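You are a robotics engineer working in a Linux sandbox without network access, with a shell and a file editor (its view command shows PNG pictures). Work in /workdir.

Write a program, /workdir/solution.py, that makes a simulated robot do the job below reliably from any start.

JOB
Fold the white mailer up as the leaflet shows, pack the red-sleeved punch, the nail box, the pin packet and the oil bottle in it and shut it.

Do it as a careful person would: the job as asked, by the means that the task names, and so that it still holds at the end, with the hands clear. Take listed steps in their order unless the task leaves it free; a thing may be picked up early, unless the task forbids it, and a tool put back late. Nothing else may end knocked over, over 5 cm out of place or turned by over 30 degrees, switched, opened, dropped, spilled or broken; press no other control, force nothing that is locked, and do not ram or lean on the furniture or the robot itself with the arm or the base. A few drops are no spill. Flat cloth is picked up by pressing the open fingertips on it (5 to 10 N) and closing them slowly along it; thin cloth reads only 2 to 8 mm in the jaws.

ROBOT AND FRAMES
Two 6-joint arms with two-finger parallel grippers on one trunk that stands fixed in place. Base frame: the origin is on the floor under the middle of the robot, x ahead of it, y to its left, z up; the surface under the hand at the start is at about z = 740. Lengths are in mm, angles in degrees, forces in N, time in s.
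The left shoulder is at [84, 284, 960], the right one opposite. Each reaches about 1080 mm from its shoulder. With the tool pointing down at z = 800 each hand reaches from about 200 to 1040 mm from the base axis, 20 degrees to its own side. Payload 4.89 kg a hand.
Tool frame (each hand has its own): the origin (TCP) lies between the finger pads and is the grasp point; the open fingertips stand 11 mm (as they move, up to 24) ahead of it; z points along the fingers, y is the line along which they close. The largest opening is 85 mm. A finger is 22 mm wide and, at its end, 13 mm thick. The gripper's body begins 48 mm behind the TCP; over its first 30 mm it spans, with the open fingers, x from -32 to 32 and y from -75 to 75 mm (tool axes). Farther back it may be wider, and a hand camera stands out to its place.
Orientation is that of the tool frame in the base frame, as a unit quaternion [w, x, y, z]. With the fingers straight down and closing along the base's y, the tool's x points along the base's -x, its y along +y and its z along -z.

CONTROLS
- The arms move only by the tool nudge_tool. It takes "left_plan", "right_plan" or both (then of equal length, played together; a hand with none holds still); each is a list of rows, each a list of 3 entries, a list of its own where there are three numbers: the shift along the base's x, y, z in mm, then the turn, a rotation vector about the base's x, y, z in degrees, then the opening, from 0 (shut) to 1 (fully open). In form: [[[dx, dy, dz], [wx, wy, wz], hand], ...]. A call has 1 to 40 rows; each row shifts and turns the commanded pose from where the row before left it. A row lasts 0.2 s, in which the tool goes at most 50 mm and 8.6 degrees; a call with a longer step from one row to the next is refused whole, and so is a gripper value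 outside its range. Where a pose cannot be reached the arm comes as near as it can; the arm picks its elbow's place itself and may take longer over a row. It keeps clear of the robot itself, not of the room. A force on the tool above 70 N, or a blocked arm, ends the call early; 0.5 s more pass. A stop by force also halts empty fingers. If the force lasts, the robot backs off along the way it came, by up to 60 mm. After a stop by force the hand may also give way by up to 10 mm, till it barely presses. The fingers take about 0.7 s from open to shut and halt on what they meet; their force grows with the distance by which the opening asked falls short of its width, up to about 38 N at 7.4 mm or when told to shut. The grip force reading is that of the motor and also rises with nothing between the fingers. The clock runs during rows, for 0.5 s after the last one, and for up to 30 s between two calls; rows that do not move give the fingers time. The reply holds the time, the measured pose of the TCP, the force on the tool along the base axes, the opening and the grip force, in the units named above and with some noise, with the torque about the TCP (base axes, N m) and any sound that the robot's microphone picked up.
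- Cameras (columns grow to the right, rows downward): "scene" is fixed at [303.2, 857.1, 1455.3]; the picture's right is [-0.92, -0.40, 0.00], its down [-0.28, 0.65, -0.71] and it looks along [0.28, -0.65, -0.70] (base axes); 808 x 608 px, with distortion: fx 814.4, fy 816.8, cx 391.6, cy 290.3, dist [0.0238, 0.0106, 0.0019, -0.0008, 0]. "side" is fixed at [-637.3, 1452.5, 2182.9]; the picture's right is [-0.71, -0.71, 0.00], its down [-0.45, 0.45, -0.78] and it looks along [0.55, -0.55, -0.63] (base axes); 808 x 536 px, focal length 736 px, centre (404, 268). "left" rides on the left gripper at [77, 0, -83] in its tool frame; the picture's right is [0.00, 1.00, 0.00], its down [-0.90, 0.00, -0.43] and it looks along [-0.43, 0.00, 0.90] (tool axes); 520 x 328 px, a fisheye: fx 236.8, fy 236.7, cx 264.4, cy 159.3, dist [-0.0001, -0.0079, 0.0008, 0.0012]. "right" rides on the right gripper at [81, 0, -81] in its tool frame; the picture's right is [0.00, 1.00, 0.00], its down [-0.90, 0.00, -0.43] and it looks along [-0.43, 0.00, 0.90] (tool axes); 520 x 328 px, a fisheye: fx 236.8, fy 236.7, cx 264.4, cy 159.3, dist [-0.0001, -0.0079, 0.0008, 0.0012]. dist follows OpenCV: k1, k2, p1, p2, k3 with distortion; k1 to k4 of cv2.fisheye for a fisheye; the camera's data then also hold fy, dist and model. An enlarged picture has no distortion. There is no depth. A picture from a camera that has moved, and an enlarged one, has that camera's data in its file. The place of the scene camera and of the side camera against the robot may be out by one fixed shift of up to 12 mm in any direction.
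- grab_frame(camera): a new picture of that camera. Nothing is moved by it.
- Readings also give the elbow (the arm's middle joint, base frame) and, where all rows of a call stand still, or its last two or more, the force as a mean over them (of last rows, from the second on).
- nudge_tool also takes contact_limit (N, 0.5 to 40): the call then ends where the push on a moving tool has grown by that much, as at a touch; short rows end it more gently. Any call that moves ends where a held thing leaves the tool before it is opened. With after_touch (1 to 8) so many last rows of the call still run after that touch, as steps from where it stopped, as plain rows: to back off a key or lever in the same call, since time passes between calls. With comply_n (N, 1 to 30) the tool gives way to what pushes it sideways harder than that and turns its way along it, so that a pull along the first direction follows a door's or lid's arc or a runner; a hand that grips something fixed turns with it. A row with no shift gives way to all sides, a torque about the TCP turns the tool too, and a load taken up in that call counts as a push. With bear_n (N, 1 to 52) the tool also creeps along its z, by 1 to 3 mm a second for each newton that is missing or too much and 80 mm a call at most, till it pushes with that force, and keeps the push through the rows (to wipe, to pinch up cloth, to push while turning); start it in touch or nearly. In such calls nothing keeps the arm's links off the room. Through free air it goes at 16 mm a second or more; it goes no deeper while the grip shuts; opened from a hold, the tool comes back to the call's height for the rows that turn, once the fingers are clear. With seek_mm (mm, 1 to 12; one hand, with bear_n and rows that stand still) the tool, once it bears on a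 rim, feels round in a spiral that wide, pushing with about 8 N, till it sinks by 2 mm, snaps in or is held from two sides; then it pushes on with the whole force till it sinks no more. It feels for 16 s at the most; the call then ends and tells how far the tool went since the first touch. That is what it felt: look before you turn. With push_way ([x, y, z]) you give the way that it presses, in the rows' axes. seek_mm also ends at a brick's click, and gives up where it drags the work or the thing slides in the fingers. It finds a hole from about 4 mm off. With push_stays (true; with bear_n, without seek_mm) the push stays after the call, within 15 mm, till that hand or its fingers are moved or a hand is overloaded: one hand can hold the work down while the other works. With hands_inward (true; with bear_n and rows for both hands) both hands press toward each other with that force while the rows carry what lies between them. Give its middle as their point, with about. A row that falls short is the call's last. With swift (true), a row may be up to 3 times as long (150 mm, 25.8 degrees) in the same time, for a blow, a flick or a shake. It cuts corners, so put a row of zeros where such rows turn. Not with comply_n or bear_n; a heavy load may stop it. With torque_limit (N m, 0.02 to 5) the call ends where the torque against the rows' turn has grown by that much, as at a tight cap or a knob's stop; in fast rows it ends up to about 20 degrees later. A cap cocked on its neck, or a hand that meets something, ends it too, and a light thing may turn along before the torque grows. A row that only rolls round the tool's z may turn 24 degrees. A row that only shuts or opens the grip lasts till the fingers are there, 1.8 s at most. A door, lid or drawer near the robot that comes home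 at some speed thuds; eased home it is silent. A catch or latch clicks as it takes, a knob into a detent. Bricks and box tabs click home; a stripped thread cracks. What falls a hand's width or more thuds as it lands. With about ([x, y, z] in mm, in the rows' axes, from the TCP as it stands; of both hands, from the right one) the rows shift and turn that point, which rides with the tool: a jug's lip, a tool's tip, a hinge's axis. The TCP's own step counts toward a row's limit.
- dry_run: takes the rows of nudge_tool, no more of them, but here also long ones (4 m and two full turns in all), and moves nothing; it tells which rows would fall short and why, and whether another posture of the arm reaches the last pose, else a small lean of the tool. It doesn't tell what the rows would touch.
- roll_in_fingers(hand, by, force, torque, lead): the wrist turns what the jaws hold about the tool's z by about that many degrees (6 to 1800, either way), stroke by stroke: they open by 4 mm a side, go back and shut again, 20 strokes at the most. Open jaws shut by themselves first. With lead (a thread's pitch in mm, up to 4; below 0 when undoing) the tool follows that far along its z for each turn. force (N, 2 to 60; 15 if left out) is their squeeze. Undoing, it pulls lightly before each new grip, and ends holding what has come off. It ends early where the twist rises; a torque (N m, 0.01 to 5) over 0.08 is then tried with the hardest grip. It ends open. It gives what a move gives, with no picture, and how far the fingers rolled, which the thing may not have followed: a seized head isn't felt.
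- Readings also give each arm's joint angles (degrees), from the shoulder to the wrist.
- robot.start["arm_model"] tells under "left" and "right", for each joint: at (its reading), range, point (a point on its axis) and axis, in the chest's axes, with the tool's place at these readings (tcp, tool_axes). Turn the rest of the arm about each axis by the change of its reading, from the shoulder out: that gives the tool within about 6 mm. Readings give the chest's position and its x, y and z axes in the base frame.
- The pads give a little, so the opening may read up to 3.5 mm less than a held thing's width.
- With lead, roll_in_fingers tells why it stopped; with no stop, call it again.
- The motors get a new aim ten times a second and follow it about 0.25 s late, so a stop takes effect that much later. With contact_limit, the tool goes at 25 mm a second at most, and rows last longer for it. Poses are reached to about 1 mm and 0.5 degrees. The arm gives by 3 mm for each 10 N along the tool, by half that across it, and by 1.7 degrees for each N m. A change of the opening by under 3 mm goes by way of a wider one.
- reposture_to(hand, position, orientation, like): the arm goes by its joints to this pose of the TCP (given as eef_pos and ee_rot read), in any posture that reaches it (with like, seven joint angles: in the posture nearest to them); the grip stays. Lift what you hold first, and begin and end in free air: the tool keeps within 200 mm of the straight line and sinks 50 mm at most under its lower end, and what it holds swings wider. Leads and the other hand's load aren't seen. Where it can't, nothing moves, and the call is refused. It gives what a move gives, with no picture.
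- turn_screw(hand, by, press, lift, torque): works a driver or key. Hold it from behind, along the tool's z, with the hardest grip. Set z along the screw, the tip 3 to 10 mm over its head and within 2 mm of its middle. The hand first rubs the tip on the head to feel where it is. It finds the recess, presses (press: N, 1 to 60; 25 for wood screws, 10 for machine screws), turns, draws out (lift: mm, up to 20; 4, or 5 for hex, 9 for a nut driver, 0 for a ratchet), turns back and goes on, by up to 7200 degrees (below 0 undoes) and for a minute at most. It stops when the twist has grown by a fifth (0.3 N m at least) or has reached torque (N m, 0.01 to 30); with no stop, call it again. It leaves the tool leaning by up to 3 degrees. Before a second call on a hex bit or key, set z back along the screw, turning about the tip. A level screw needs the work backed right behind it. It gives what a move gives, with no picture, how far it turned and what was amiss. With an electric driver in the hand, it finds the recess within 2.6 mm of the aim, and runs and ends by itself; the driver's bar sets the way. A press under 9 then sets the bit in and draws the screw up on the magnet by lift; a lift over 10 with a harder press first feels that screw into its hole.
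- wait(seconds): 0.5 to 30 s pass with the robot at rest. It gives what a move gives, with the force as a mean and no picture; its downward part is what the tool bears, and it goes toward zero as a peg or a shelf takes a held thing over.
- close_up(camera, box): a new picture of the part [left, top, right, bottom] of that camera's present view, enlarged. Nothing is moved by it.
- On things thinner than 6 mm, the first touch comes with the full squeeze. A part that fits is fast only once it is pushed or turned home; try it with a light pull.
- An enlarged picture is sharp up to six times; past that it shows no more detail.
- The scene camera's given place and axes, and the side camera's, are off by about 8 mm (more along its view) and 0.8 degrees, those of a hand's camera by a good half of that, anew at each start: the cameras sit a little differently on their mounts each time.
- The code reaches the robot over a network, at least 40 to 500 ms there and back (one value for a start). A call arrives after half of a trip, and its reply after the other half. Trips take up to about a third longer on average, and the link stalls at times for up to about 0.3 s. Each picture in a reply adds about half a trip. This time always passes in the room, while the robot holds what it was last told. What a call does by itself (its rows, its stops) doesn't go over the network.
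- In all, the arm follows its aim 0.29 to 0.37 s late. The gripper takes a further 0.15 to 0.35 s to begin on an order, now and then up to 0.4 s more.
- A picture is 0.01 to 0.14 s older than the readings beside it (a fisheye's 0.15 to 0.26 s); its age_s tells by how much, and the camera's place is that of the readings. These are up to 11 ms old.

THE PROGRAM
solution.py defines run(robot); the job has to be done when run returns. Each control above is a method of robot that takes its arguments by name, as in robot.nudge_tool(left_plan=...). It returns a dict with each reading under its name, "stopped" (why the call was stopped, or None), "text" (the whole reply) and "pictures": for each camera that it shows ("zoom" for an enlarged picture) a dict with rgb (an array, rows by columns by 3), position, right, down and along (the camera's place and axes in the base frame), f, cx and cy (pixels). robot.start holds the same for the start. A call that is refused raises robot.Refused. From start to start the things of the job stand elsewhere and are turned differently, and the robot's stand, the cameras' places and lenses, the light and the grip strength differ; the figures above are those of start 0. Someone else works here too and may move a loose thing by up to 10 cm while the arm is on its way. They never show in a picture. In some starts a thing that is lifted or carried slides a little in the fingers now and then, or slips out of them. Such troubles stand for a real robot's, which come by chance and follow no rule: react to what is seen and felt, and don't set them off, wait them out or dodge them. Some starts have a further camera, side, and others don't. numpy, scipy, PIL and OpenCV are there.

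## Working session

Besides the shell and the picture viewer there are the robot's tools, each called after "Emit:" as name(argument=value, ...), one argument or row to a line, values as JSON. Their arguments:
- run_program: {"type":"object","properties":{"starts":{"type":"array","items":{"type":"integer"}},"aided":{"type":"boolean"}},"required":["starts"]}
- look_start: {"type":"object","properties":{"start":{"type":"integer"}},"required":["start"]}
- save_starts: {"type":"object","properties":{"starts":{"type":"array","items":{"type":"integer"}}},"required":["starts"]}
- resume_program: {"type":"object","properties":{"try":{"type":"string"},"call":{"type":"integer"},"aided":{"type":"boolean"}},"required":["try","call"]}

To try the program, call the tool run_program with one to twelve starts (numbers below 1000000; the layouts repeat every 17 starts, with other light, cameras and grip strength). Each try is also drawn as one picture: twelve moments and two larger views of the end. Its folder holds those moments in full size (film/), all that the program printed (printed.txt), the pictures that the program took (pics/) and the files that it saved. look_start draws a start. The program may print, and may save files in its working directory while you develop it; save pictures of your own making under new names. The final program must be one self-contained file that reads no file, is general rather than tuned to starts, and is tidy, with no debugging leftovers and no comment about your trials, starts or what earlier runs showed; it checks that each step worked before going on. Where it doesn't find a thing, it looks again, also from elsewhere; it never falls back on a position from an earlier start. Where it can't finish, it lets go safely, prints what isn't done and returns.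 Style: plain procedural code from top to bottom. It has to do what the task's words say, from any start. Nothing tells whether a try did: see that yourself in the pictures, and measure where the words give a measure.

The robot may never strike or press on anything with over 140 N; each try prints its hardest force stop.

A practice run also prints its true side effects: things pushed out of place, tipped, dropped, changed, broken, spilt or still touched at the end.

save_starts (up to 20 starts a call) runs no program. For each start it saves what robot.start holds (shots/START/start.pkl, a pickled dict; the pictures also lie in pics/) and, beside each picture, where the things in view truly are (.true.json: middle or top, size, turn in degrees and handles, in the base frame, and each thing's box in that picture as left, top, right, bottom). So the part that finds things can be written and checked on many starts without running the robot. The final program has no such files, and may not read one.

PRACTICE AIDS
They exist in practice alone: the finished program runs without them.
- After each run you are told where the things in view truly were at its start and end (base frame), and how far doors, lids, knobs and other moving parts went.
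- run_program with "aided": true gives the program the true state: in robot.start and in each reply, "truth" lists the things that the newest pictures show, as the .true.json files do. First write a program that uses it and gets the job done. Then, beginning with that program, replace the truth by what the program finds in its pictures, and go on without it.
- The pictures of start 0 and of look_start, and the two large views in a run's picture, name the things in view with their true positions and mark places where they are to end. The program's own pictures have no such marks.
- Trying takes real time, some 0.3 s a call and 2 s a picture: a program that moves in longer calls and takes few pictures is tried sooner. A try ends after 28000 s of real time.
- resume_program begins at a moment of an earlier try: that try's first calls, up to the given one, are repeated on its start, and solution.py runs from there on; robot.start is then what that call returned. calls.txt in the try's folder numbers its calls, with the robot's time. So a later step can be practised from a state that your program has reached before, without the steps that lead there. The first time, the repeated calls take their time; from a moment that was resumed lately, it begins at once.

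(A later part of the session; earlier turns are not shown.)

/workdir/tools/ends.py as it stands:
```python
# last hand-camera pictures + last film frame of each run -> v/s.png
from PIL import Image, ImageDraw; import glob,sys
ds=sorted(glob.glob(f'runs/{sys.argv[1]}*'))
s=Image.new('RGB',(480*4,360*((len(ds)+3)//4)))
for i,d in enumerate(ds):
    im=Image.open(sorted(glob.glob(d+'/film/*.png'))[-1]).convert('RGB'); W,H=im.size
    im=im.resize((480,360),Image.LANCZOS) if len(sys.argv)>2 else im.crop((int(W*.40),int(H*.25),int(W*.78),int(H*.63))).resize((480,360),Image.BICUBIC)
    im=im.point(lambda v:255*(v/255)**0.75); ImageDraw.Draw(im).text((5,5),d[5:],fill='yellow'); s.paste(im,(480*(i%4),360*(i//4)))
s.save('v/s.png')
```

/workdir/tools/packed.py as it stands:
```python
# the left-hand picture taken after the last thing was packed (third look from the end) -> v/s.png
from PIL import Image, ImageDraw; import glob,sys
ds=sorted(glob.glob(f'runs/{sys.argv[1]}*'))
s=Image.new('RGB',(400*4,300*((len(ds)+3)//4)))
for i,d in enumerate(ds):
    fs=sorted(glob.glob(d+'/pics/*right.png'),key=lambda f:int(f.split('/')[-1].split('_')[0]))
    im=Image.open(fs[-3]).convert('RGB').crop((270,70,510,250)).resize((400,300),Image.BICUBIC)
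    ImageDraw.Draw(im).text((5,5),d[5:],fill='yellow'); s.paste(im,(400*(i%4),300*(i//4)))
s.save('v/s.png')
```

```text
truly, at the start (base frame, mm): white mailer middle [650.0, -16.0, 743.0], turned -44.0 degrees; red-sleeved punch middle [500.0, -309.0, 762.0], turned 8.0 degrees; white mailer inside top [653.0, -13.0, 745.0], turned -44.0 degrees; nail box middle [463.0, 291.0, 751.0], turned 98.0 degrees; pin packet middle [528.0, 397.0, 749.0], turned -179.0 degrees; oil bottle middle [644.0, 333.0, 749.0], turned -32.0 degrees; white mailer front wall middle [588.0, -80.0, 743.0], turned to 0.1 degrees (shut 90.0, open 0.0); white mailer right front ear middle [682.0, -171.0, 745.0], turned to -0.0 degrees (shut 90.0, open 0.0); white mailer right outer wall middle [750.0, -113.0, 744.0], turned to -1.5 degrees (shut 90.0, open 0.0); white mailer right wall top middle [774.0, -137.0, 744.0], turned to -0.5 degrees (shut 90.0, open 0.0); white mailer left front ear middle [495.0, 12.0, 742.0], turned to 0.9 degrees (shut 90.0, open 0.0); white mailer right inner wall middle [798.0, -160.0, 743.0], turned to -0.1 degrees (shut 90.0, open 0.0); white mailer back wall middle [713.0, 48.0, 743.0], turned to 0.3 degrees (shut 90.0, open 0.0); white mailer right back ear middle [806.0, -44.0, 745.0], turned to -0.3 degrees (shut 90.0, open 0.0); white mailer left outer wall middle [551.0, 81.0, 742.0], turned to 0.8 degrees (shut 90.0, open 0.0); punch rest middle [500.0, -308.0, 745.0], turned 8.0 degrees
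truly, at the end (base frame, mm): white mailer middle [590.0, 30.0, 741.0], turned -91.0 degrees; red-sleeved punch middle [551.0, 31.0, 758.0], turned 89.0 degrees; white mailer inside top [594.0, 30.0, 743.0], turned -91.0 degrees; nail box middle [606.0, 97.0, 754.0], turned -1.0 degrees; pin packet middle [612.0, 45.0, 752.0], turned 176.0 degrees; oil bottle middle [606.0, -11.0, 752.0], turned -1.0 degrees; white mailer back wall middle [649.0, 29.0, 772.0], turned to 91.3 degrees (shut 90.0, open 0.0); white mailer lid middle [591.0, 30.0, 800.0], turned to 91.0 degrees (shut 90.0, open 0.0); white mailer left back ear middle [623.0, 135.0, 770.0], turned to 89.5 degrees (shut 90.0, open 0.0); white mailer left wall top middle [591.0, 135.0, 802.0], turned to 91.9 degrees (shut 90.0, open 0.0); white mailer left lid wing middle [591.0, 127.0, 778.0], turned to 89.0 degrees (shut 90.0, open 0.0); white mailer left inner wall middle [591.0, 131.0, 772.0], turned to 87.5 degrees (shut 90.0, open 0.0); white mailer left outer wall middle [591.0, 139.0, 772.0], turned to 89.5 degrees (shut 90.0, open 0.0); white mailer right back ear middle [622.0, -75.0, 770.0], turned to 89.5 degrees (shut 90.0, open 0.0); white mailer right wall top middle [589.0, -75.0, 802.0], turned to 92.6 degrees (shut 90.0, open 0.0); white mailer right lid wing middle [590.0, -67.0, 778.0], turned to 89.0 degrees (shut 90.0, open 0.0)
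truly, parts that move: white mailer front wall turns from 90 (shut) to 0 (open) degrees: 0.1 at the start, 0.1 to 0.1 on the way, 0.1 at the end; white mailer right front ear turns from 90 (shut) to 0 (open) degrees: -0 at the start, -0 to -0 on the way, -0 at the end; white mailer right outer wall turns from 90 (shut) to 0 (open) degrees: -1.5 at the start, -1.5 to -1.5 on the way, -1.5 at the end; white mailer right wall top turns from 90 (shut) to 0 (open) degrees: -0.5 at the start, -0.5 to -0.5 on the way, -0.5 at the end; white mailer left front ear turns from 90 (shut) to 0 (open) degrees: 0.9 at the start, 0.9 to 0.9 on the way, 0.9 at the end; white mailer right inner wall turns from 90 (shut) to 0 (open) degrees: -0.1 at the start, -0.1 to -0.1 on the way, -0.1 at the end; white mailer back wall turns from 90 (shut) to 0 (open) degrees: 0.3 at the start, 0.3 to 0.3 on the way, 0.3 at the end; white mailer right back ear turns from 90 (shut) to 0 (open) degrees: -0.3 at the start, -0.3 to -0.3 on the way, -0.3 at the end
The mailer is folded, packed and shut.

start 113: the program ran to its end; ended at 845 s after 288 calls; force stops 0; side effects: none; picture: runs/117_start113/film.png
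truly, at the start (base frame, mm): white mailer middle [475.0, -44.0, 741.0], turned -97.0 degrees; red-sleeved punch middle [605.0, -391.0, 762.0], turned -13.0 degrees; white mailer inside top [479.0, -44.0, 743.0], turned -97.0 degrees; nail box middle [427.0, 222.0, 751.0], turned -10.0 degrees; pin packet middle [646.0, 170.0, 749.0], turned -161.0 degrees; oil bottle middle [475.0, 308.0, 749.0], turned 102.0 degrees; leaflet middle [830.0, 364.0, 873.0], turned -89.0 degrees; white mailer left inner wall middle [500.0, 161.0, 741.0], turned to 0.0 degrees (shut 90.0, open 0.0); white mailer right lid wing middle [637.0, -184.0, 741.0], turned to 0.0 degrees (shut 90.0, open 0.0); white mailer left wall top middle [496.0, 128.0, 741.0], turned to 0.0 degrees (shut 90.0, open 0.0); punch rest middle [605.0, -390.0, 745.0], turned -13.0 degrees; white mailer right back ear middle [546.0, -185.0, 741.0], turned to 0.0 degrees (shut 90.0, open 0.0); white mailer left back ear middle [578.0, 76.0, 741.0], turned to 0.0 degrees (shut 90.0, open 0.0); white mailer left outer wall middle [492.0, 94.0, 741.0], turned to -0.0 degrees (shut 90.0, open 0.0); white mailer left lid wing middle [667.0, 53.0, 741.0], turned to 0.0 degrees (shut 90.0, open 0.0); white mailer right inner wall middle [450.0, -248.0, 741.0], turned to 0.0 degrees (shut 90.0, open 0.0)
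truly, at the end (base frame, mm): white mailer middle [591.0, 31.0, 741.0], turned -90.0 degrees; white mailer inside top [595.0, 31.0, 743.0], turned -90.0 degrees; nail box middle [607.0, 96.0, 754.0], turned 180.0 degrees; pin packet middle [611.0, 46.0, 752.0], turned -180.0 degrees; oil bottle middle [606.0, -11.0, 752.0], turned 179.0 degrees; white mailer left wall top middle [592.0, 136.0, 802.0], turned to 93.7 degrees (shut 90.0, open 0.0); white mailer right wall top middle [591.0, -74.0, 802.0], turned to 93.8 degrees (shut 90.0, open 0.0); white mailer left front ear middle [557.0, 136.0, 773.0], turned to 89.5 degrees (shut 90.0, open 0.0); white mailer left lid wing middle [592.0, 128.0, 778.0], turned to 89.0 degrees (shut 90.0, open 0.0); white mailer left outer wall middle [592.0, 139.0, 772.0], turned to 89.6 degrees (shut 90.0, open 0.0); white mailer right front ear middle [556.0, -74.0, 773.0], turned to 89.5 degrees (shut 90.0, open 0.0); white mailer right lid wing middle [591.0, -67.0, 778.0], turned to 89.0 degrees (shut 90.0, open 0.0); white mailer left inner wall middle [592.0, 132.0, 772.0], turned to 85.6 degrees (shut 90.0, open 0.0); white mailer right outer wall middle [591.0, -78.0, 772.0], turned to 89.6 degrees (shut 90.0, open 0.0); white mailer right inner wall middle [591.0, -71.0, 772.0], turned to 85.6 degrees (shut 90.0, open 0.0); white mailer left back ear middle [624.0, 136.0, 770.0], turned to 89.5 degrees (shut 90.0, open 0.0)
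truly, parts that move: white mailer left inner wall turns from 90 (shut) to 0 (open) degrees: 0 at the start, 0 to 0 on the way, 0 at the end; white mailer right lid wing turns from 90 (shut) to 0 (open) degrees: 0 at the start, 0 to 0 on the way, 0 at the end; white mailer left wall top turns from 90 (shut) to 0 (open) degrees: 0 at the start, 0 to 0 on the way, 0 at the end; white mailer right back ear turns from 90 (shut) to 0 (open) degrees: 0 at the start, 0 to 0 on the way, 0 at the end; white mailer left back ear turns from 90 (shut) to 0 (open) degrees: 0 at the start, 0 to 0 on the way, 0 at the end; white mailer left outer wall turns from 90 (shut) to 0 (open) degrees: -0 at the start, -0 to -0 on the way, -0 at the end; white mailer left lid wing turns from 90 (shut) to 0 (open) degrees: 0 at the start, 0 to 0 on the way, 0 at the end; white mailer right inner wall turns from 90 (shut) to 0 (open) degrees: 0 at the start, 0 to 0 on the way, -0 at the end
The mailer is folded, packed and shut.

start 117: the program ran to its end; ended at 1290 s after 446 calls; force stops 0; side effects: none; picture: runs/117_start117/film.png
truly, at the start (base frame, mm): white mailer middle [673.0, -43.0, 743.0], turned -116.0 degrees; red-sleeved punch middle [755.0, -332.0, 762.0], turned 172.0 degrees; white mailer inside top [676.0, -45.0, 745.0], turned -116.0 degrees; nail box middle [452.0, 122.0, 751.0], turned -111.0 degrees; pin packet middle [527.0, 29.0, 749.0], turned 101.0 degrees; oil bottle middle [641.0, 225.0, 749.0], turned 1.0 degrees; white mailer left front ear middle [652.0, 113.0, 742.0], turned to 0.3 degrees (shut 90.0, open 0.0); white mailer right front ear middle [535.0, -122.0, 742.0], turned to 0.1 degrees (shut 90.0, open 0.0);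 white mailer right wall top middle [596.0, -198.0, 743.0], turned to -0.1 degrees (shut 90.0, open 0.0); white mailer right inner wall middle [581.0, -228.0, 743.0], turned to -0.0 degrees (shut 90.0, open 0.0); white mailer right outer wall middle [611.0, -168.0, 743.0], turned to -0.0 degrees (shut 90.0, open 0.0); white mailer left wall top middle [750.0, 112.0, 743.0], turned to -0.1 degrees (shut 90.0, open 0.0); white mailer left inner wall middle [764.0, 141.0, 744.0], turned to 0.7 degrees (shut 90.0, open 0.0); white mailer left outer wall middle [734.0, 81.0, 743.0], turned to -0.0 degrees (shut 90.0, open 0.0); white mailer front wall middle [593.0, -4.0, 742.0], turned to 1.5 degrees (shut 90.0, open 0.0); leaflet middle [861.0, 334.0, 873.0], turned -89.0 degrees
truly, at the end (base frame, mm): white mailer middle [596.0, -20.0, 741.0], turned -90.0 degrees; red-sleeved punch middle [558.0, -27.0, 759.0], turned -90.0 degrees; white mailer inside top [600.0, -20.0, 743.0], turned -90.0 degrees; nail box middle [612.0, 46.0, 754.0], turned -1.0 degrees; pin packet middle [616.0, -4.0, 752.0], turned 178.0 degrees; oil bottle middle [613.0, -60.0, 752.0], turned 1.0 degrees; white mailer back wall middle [654.0, -20.0, 772.0], turned to 91.3 degrees (shut 90.0, open 0.0); white mailer lid middle [596.0, -20.0, 800.0], turned to 91.0 degrees (shut 90.0, open 0.0); white mailer left back ear middle [628.0, 85.0, 770.0], turned to 89.5 degrees (shut 90.0, open 0.0); white mailer left wall top middle [596.0, 85.0, 803.0], turned to 86.3 degrees (shut 90.0, open 0.0); white mailer left lid wing middle [596.0, 78.0, 778.0], turned to 89.0 degrees (shut 90.0, open 0.0); white mailer left inner wall middle [596.0, 82.0, 773.0], turned to 93.0 degrees (shut 90.0,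 open 0.0); white mailer right back ear middle [627.0, -125.0, 770.0], turned to 89.5 degrees (shut 90.0, open 0.0); white mailer left outer wall middle [596.0, 89.0, 772.0], turned to 89.6 degrees (shut 90.0, open 0.0); white mailer right wall top middle [595.0, -125.0, 802.0], turned to 93.5 degrees (shut 90.0, open 0.0); white mailer right lid wing middle [595.0, -117.0, 778.0], turned to 89.0 degrees (shut 90.0, open 0.0)
truly, parts that move: white mailer left front ear turns from 90 (shut) to 0 (open) degrees: 0.3 at the start, 0.3 to 0.3 on the way, 0.3 at the end; white mailer right front ear turns from 90 (shut) to 0 (open) degrees: 0.1 at the start, 0.1 to 0.1 on the way, 0.1 at the end; white mailer right wall top turns from 90 (shut) to 0 (open) degrees: -0.1 at the start, -0.1 to -0.1 on the way, -0.1 at the end; white mailer right inner wall turns from 90 (shut) to 0 (open) degrees: -0 at the start, -0 to -0 on the way, -0 at the end; white mailer right outer wall turns from 90 (shut) to 0 (open) degrees: -0 at the start, -0 to -0 on the way, -0 at the end; white mailer left wall top turns from 90 (shut) to 0 (open) degrees: -0.1 at the start, -0.1 to -0.1 on the way, -0.1 at the end; white mailer left inner wall turns from 90 (shut) to 0 (open) degrees: 0.7 at the start, 0.7 to 0.7 on the way, 0.7 at the end; white mailer left outer wall turns from 90 (shut) to 0 (open) degrees: -0 at the start, -0 to -0 on the way, -0 at the end
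push_leaflet_off: the right hand lost its hold
The mailer is folded, packed and shut.

start 121: the program ran to its end; ended at 850 s after 286 calls; force stops 0; side effects: none; picture: runs/117_start121/film.png
truly, at the start (base frame, mm): white mailer middle [568.0, -81.0, 741.0], turned -38.0 degrees; red-sleeved punch middle [537.0, -304.0, 762.0], turned -52.0 degrees; white mailer inside top [571.0, -78.0, 743.0], turned -38.0 degrees; nail box middle [597.0, 319.0, 751.0], turned 25.0 degrees; pin packet middle [578.0, 204.0, 749.0], turned -97.0 degrees; oil bottle middle [486.0, 246.0, 749.0], turned -30.0 degrees; white mailer right front ear middle [618.0, -231.0, 741.0], turned to -0.0 degrees (shut 90.0, open 0.0); white mailer right outer wall middle [678.0, -166.0, 741.0], turned to -0.0 degrees (shut 90.0, open 0.0); punch rest middle [538.0, -304.0, 745.0], turned -52.0 degrees; white mailer right wall top middle [705.0, -187.0, 741.0], turned to 0.0 degrees (shut 90.0, open 0.0); white mailer right inner wall middle [731.0, -208.0, 741.0], turned to 0.0 degrees (shut 90.0, open 0.0); white mailer front wall middle [514.0, -151.0, 741.0], turned to 0.0 degrees (shut 90.0, open 0.0); white mailer right back ear middle [726.0, -92.0, 741.0], turned to 0.0 degrees (shut 90.0, open 0.0); white mailer left lid wing middle [584.0, 133.0, 741.0], turned to 0.0 degrees (shut 90.0, open 0.0); white mailer tuck flap middle [729.0, 126.0, 741.0], turned to -0.0 degrees (shut 90.0, open 0.0); white mailer back wall middle [624.0, -10.0, 741.0], turned to -0.0 degrees (shut 90.0, open 0.0)
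truly, at the end (base frame, mm): white mailer middle [595.0, 28.0, 741.0], turned -91.0 degrees; red-sleeved punch middle [556.0, 31.0, 758.0], turned 89.0 degrees; white mailer inside top [599.0, 27.0, 743.0], turned -91.0 degrees; nail box middle [609.0, 94.0, 754.0], turned -1.0 degrees; pin packet middle [615.0, 42.0, 752.0], turned -4.0 degrees; oil bottle middle [607.0, -14.0, 752.0], turned -1.0 degrees; white mailer left wall top middle [597.0, 133.0, 802.0], turned to 92.3 degrees (shut 90.0, open 0.0); white mailer right wall top middle [593.0, -78.0, 802.0], turned to 92.6 degrees (shut 90.0, open 0.0); white mailer left front ear middle [562.0, 133.0, 773.0], turned to 89.5 degrees (shut 90.0, open 0.0); white mailer left lid wing middle [597.0, 125.0, 778.0], turned to 89.0 degrees (shut 90.0, open 0.0); white mailer right front ear middle [558.0, -77.0, 773.0], turned to 89.5 degrees (shut 90.0, open 0.0); white mailer left outer wall middle [597.0, 136.0, 772.0], turned to 89.6 degrees (shut 90.0, open 0.0); white mailer right lid wing middle [593.0, -70.0, 778.0], turned to 89.0 degrees (shut 90.0, open 0.0); white mailer right outer wall middle [593.0, -81.0, 772.0], turned to 89.6 degrees (shut 90.0, open 0.0); white mailer left inner wall middle [597.0, 129.0, 772.0], turned to 87.0 degrees (shut 90.0, open 0.0); white mailer right inner wall middle [593.0, -74.0, 772.0], turned to 86.8 degrees (shut 90.0, open 0.0)
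truly, parts that move: white mailer right front ear turns from 90 (shut) to 0 (open) degrees: -0 at the start, -0 to -0 on the way, -0 at the end; white mailer right outer wall turns from 90 (shut) to 0 (open) degrees: -0 at the start, -0 to -0 on the way, -0 at the end; white mailer right wall top turns from 90 (shut) to 0 (open) degrees: 0 at the start, 0 to 0 on the way, 0 at the end; white mailer right inner wall turns from 90 (shut) to 0 (open) degrees: 0 at the start, 0 to 0 on the way, 0 at the end; white mailer front wall turns from 90 (shut) to 0 (open) degrees: 0 at the start, 0 to 0 on the way, 0 at the end; white mailer right back ear turns from 90 (shut) to 0 (open) degrees: 0 at the start, 0 to 0 on the way, 0 at the end; white mailer left lid wing turns from 90 (shut) to 0 (open) degrees: 0 at the start, 0 to 0 on the way, 0 at the end; white mailer tuck flap turns from 90 (shut) to 0 (open) degrees: -0 at the start, -0 to -0 on the way, -0 at the end
The mailer is folded, packed and shut.
```

```bash
cd /workdir; python3 tools/packed.py 117; python3 -c "
from PIL import Image; Image.open('v/s.png').resize((1200,675)).save('v/packed117.png')"; python3 tools/ends.py 117; python3 -c "
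from PIL import Image; Image.open('v/s.png').resize((1440,810)).save('v/ends117.png')"; cmp solution.py /tmp/solution_116.py && echo unchanged; grep -n -i -E "DEV|truth|open\(|pickle|trial[s]? (show|of)|start [0-9]" solution.py | head; cat runs/11[67]_*/printed.txt | sort | uniq -c
```

```text
unchanged
     24 The mailer is folded, packed and shut.
      1 bring_blank: the left hand lost its hold
      3 fetch: the left hand lost its hold
      2 fetch: the left hand missed the nail box
      1 fetch: the left hand missed the pin packet
      1 fetch: the right hand lost its hold
      2 push_leaflet_off: the right hand lost its hold
      1 shift_thing: the left hand lost its hold
      2 shift_thing: the left hand missed the nail box
      1 shift_thing: the left hand missed the pin packet
      1 start_walls: the left hand lost its hold
```

View /workdir/v/packed117.png

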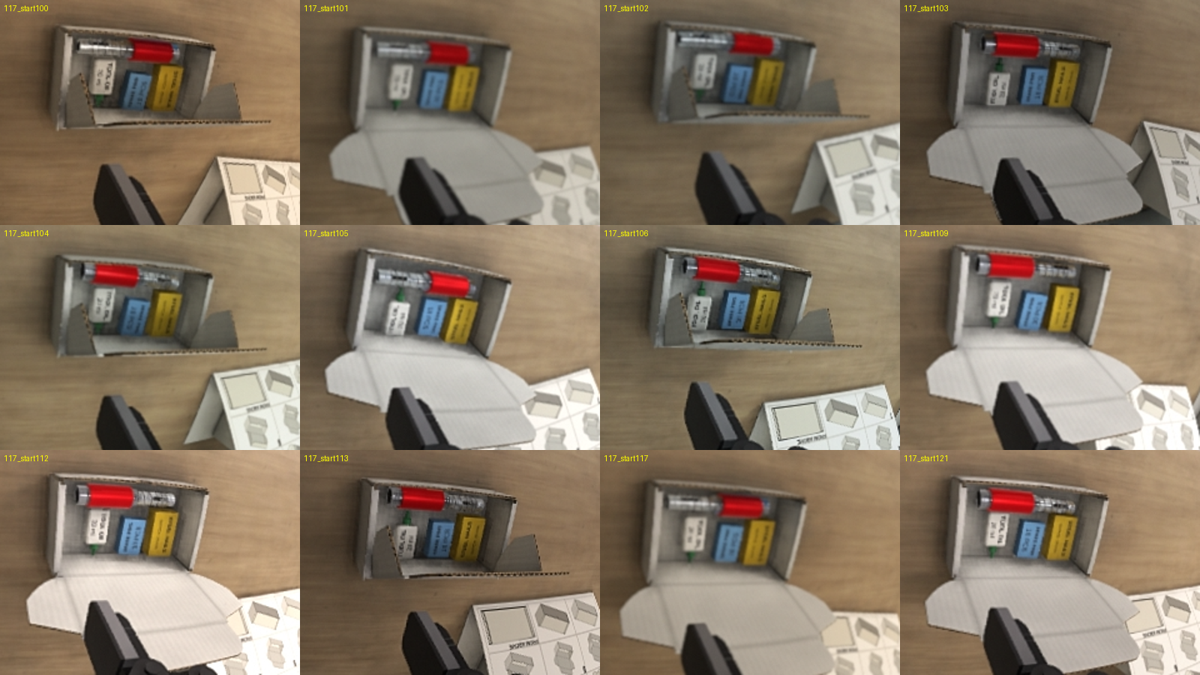

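View /workdir/v/ends117.png

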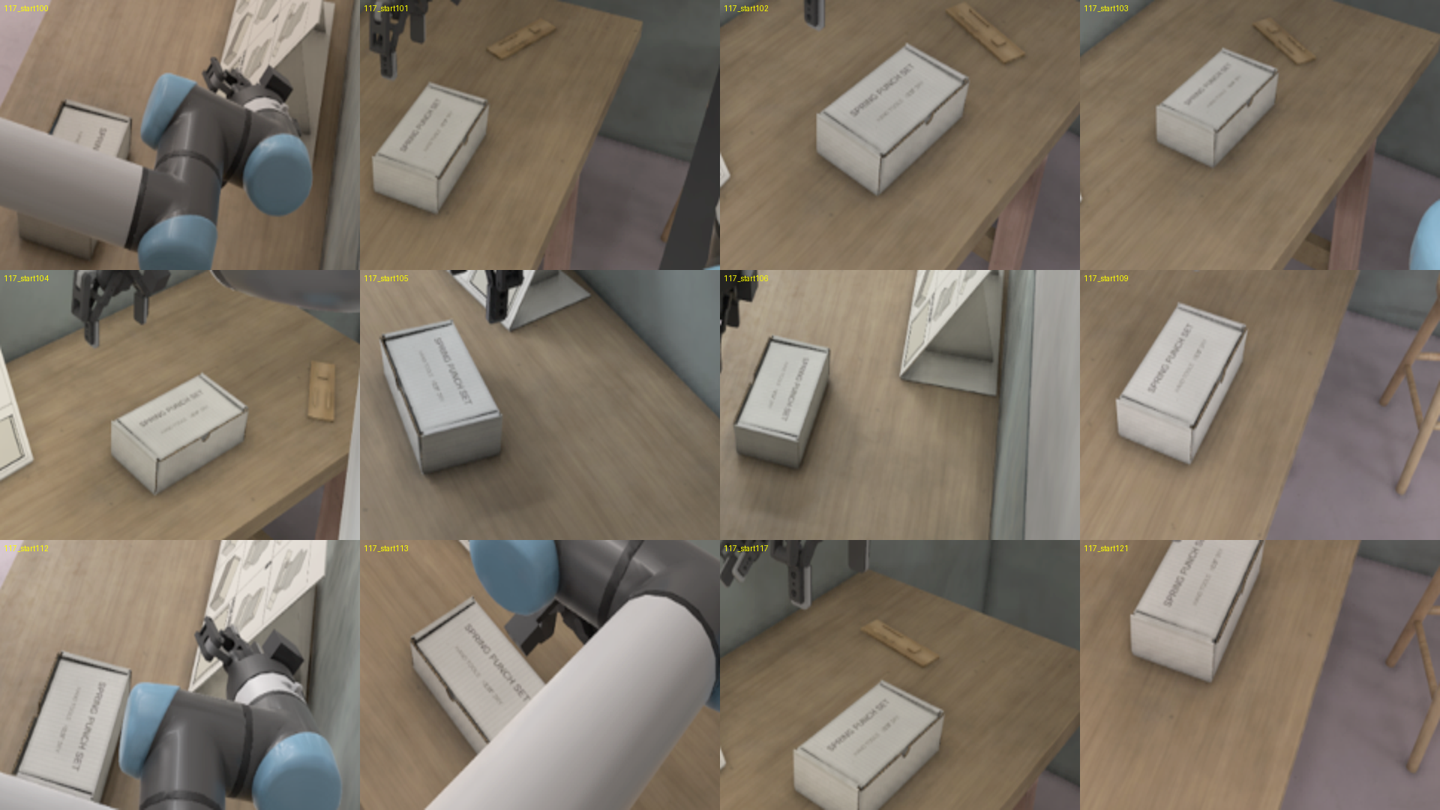

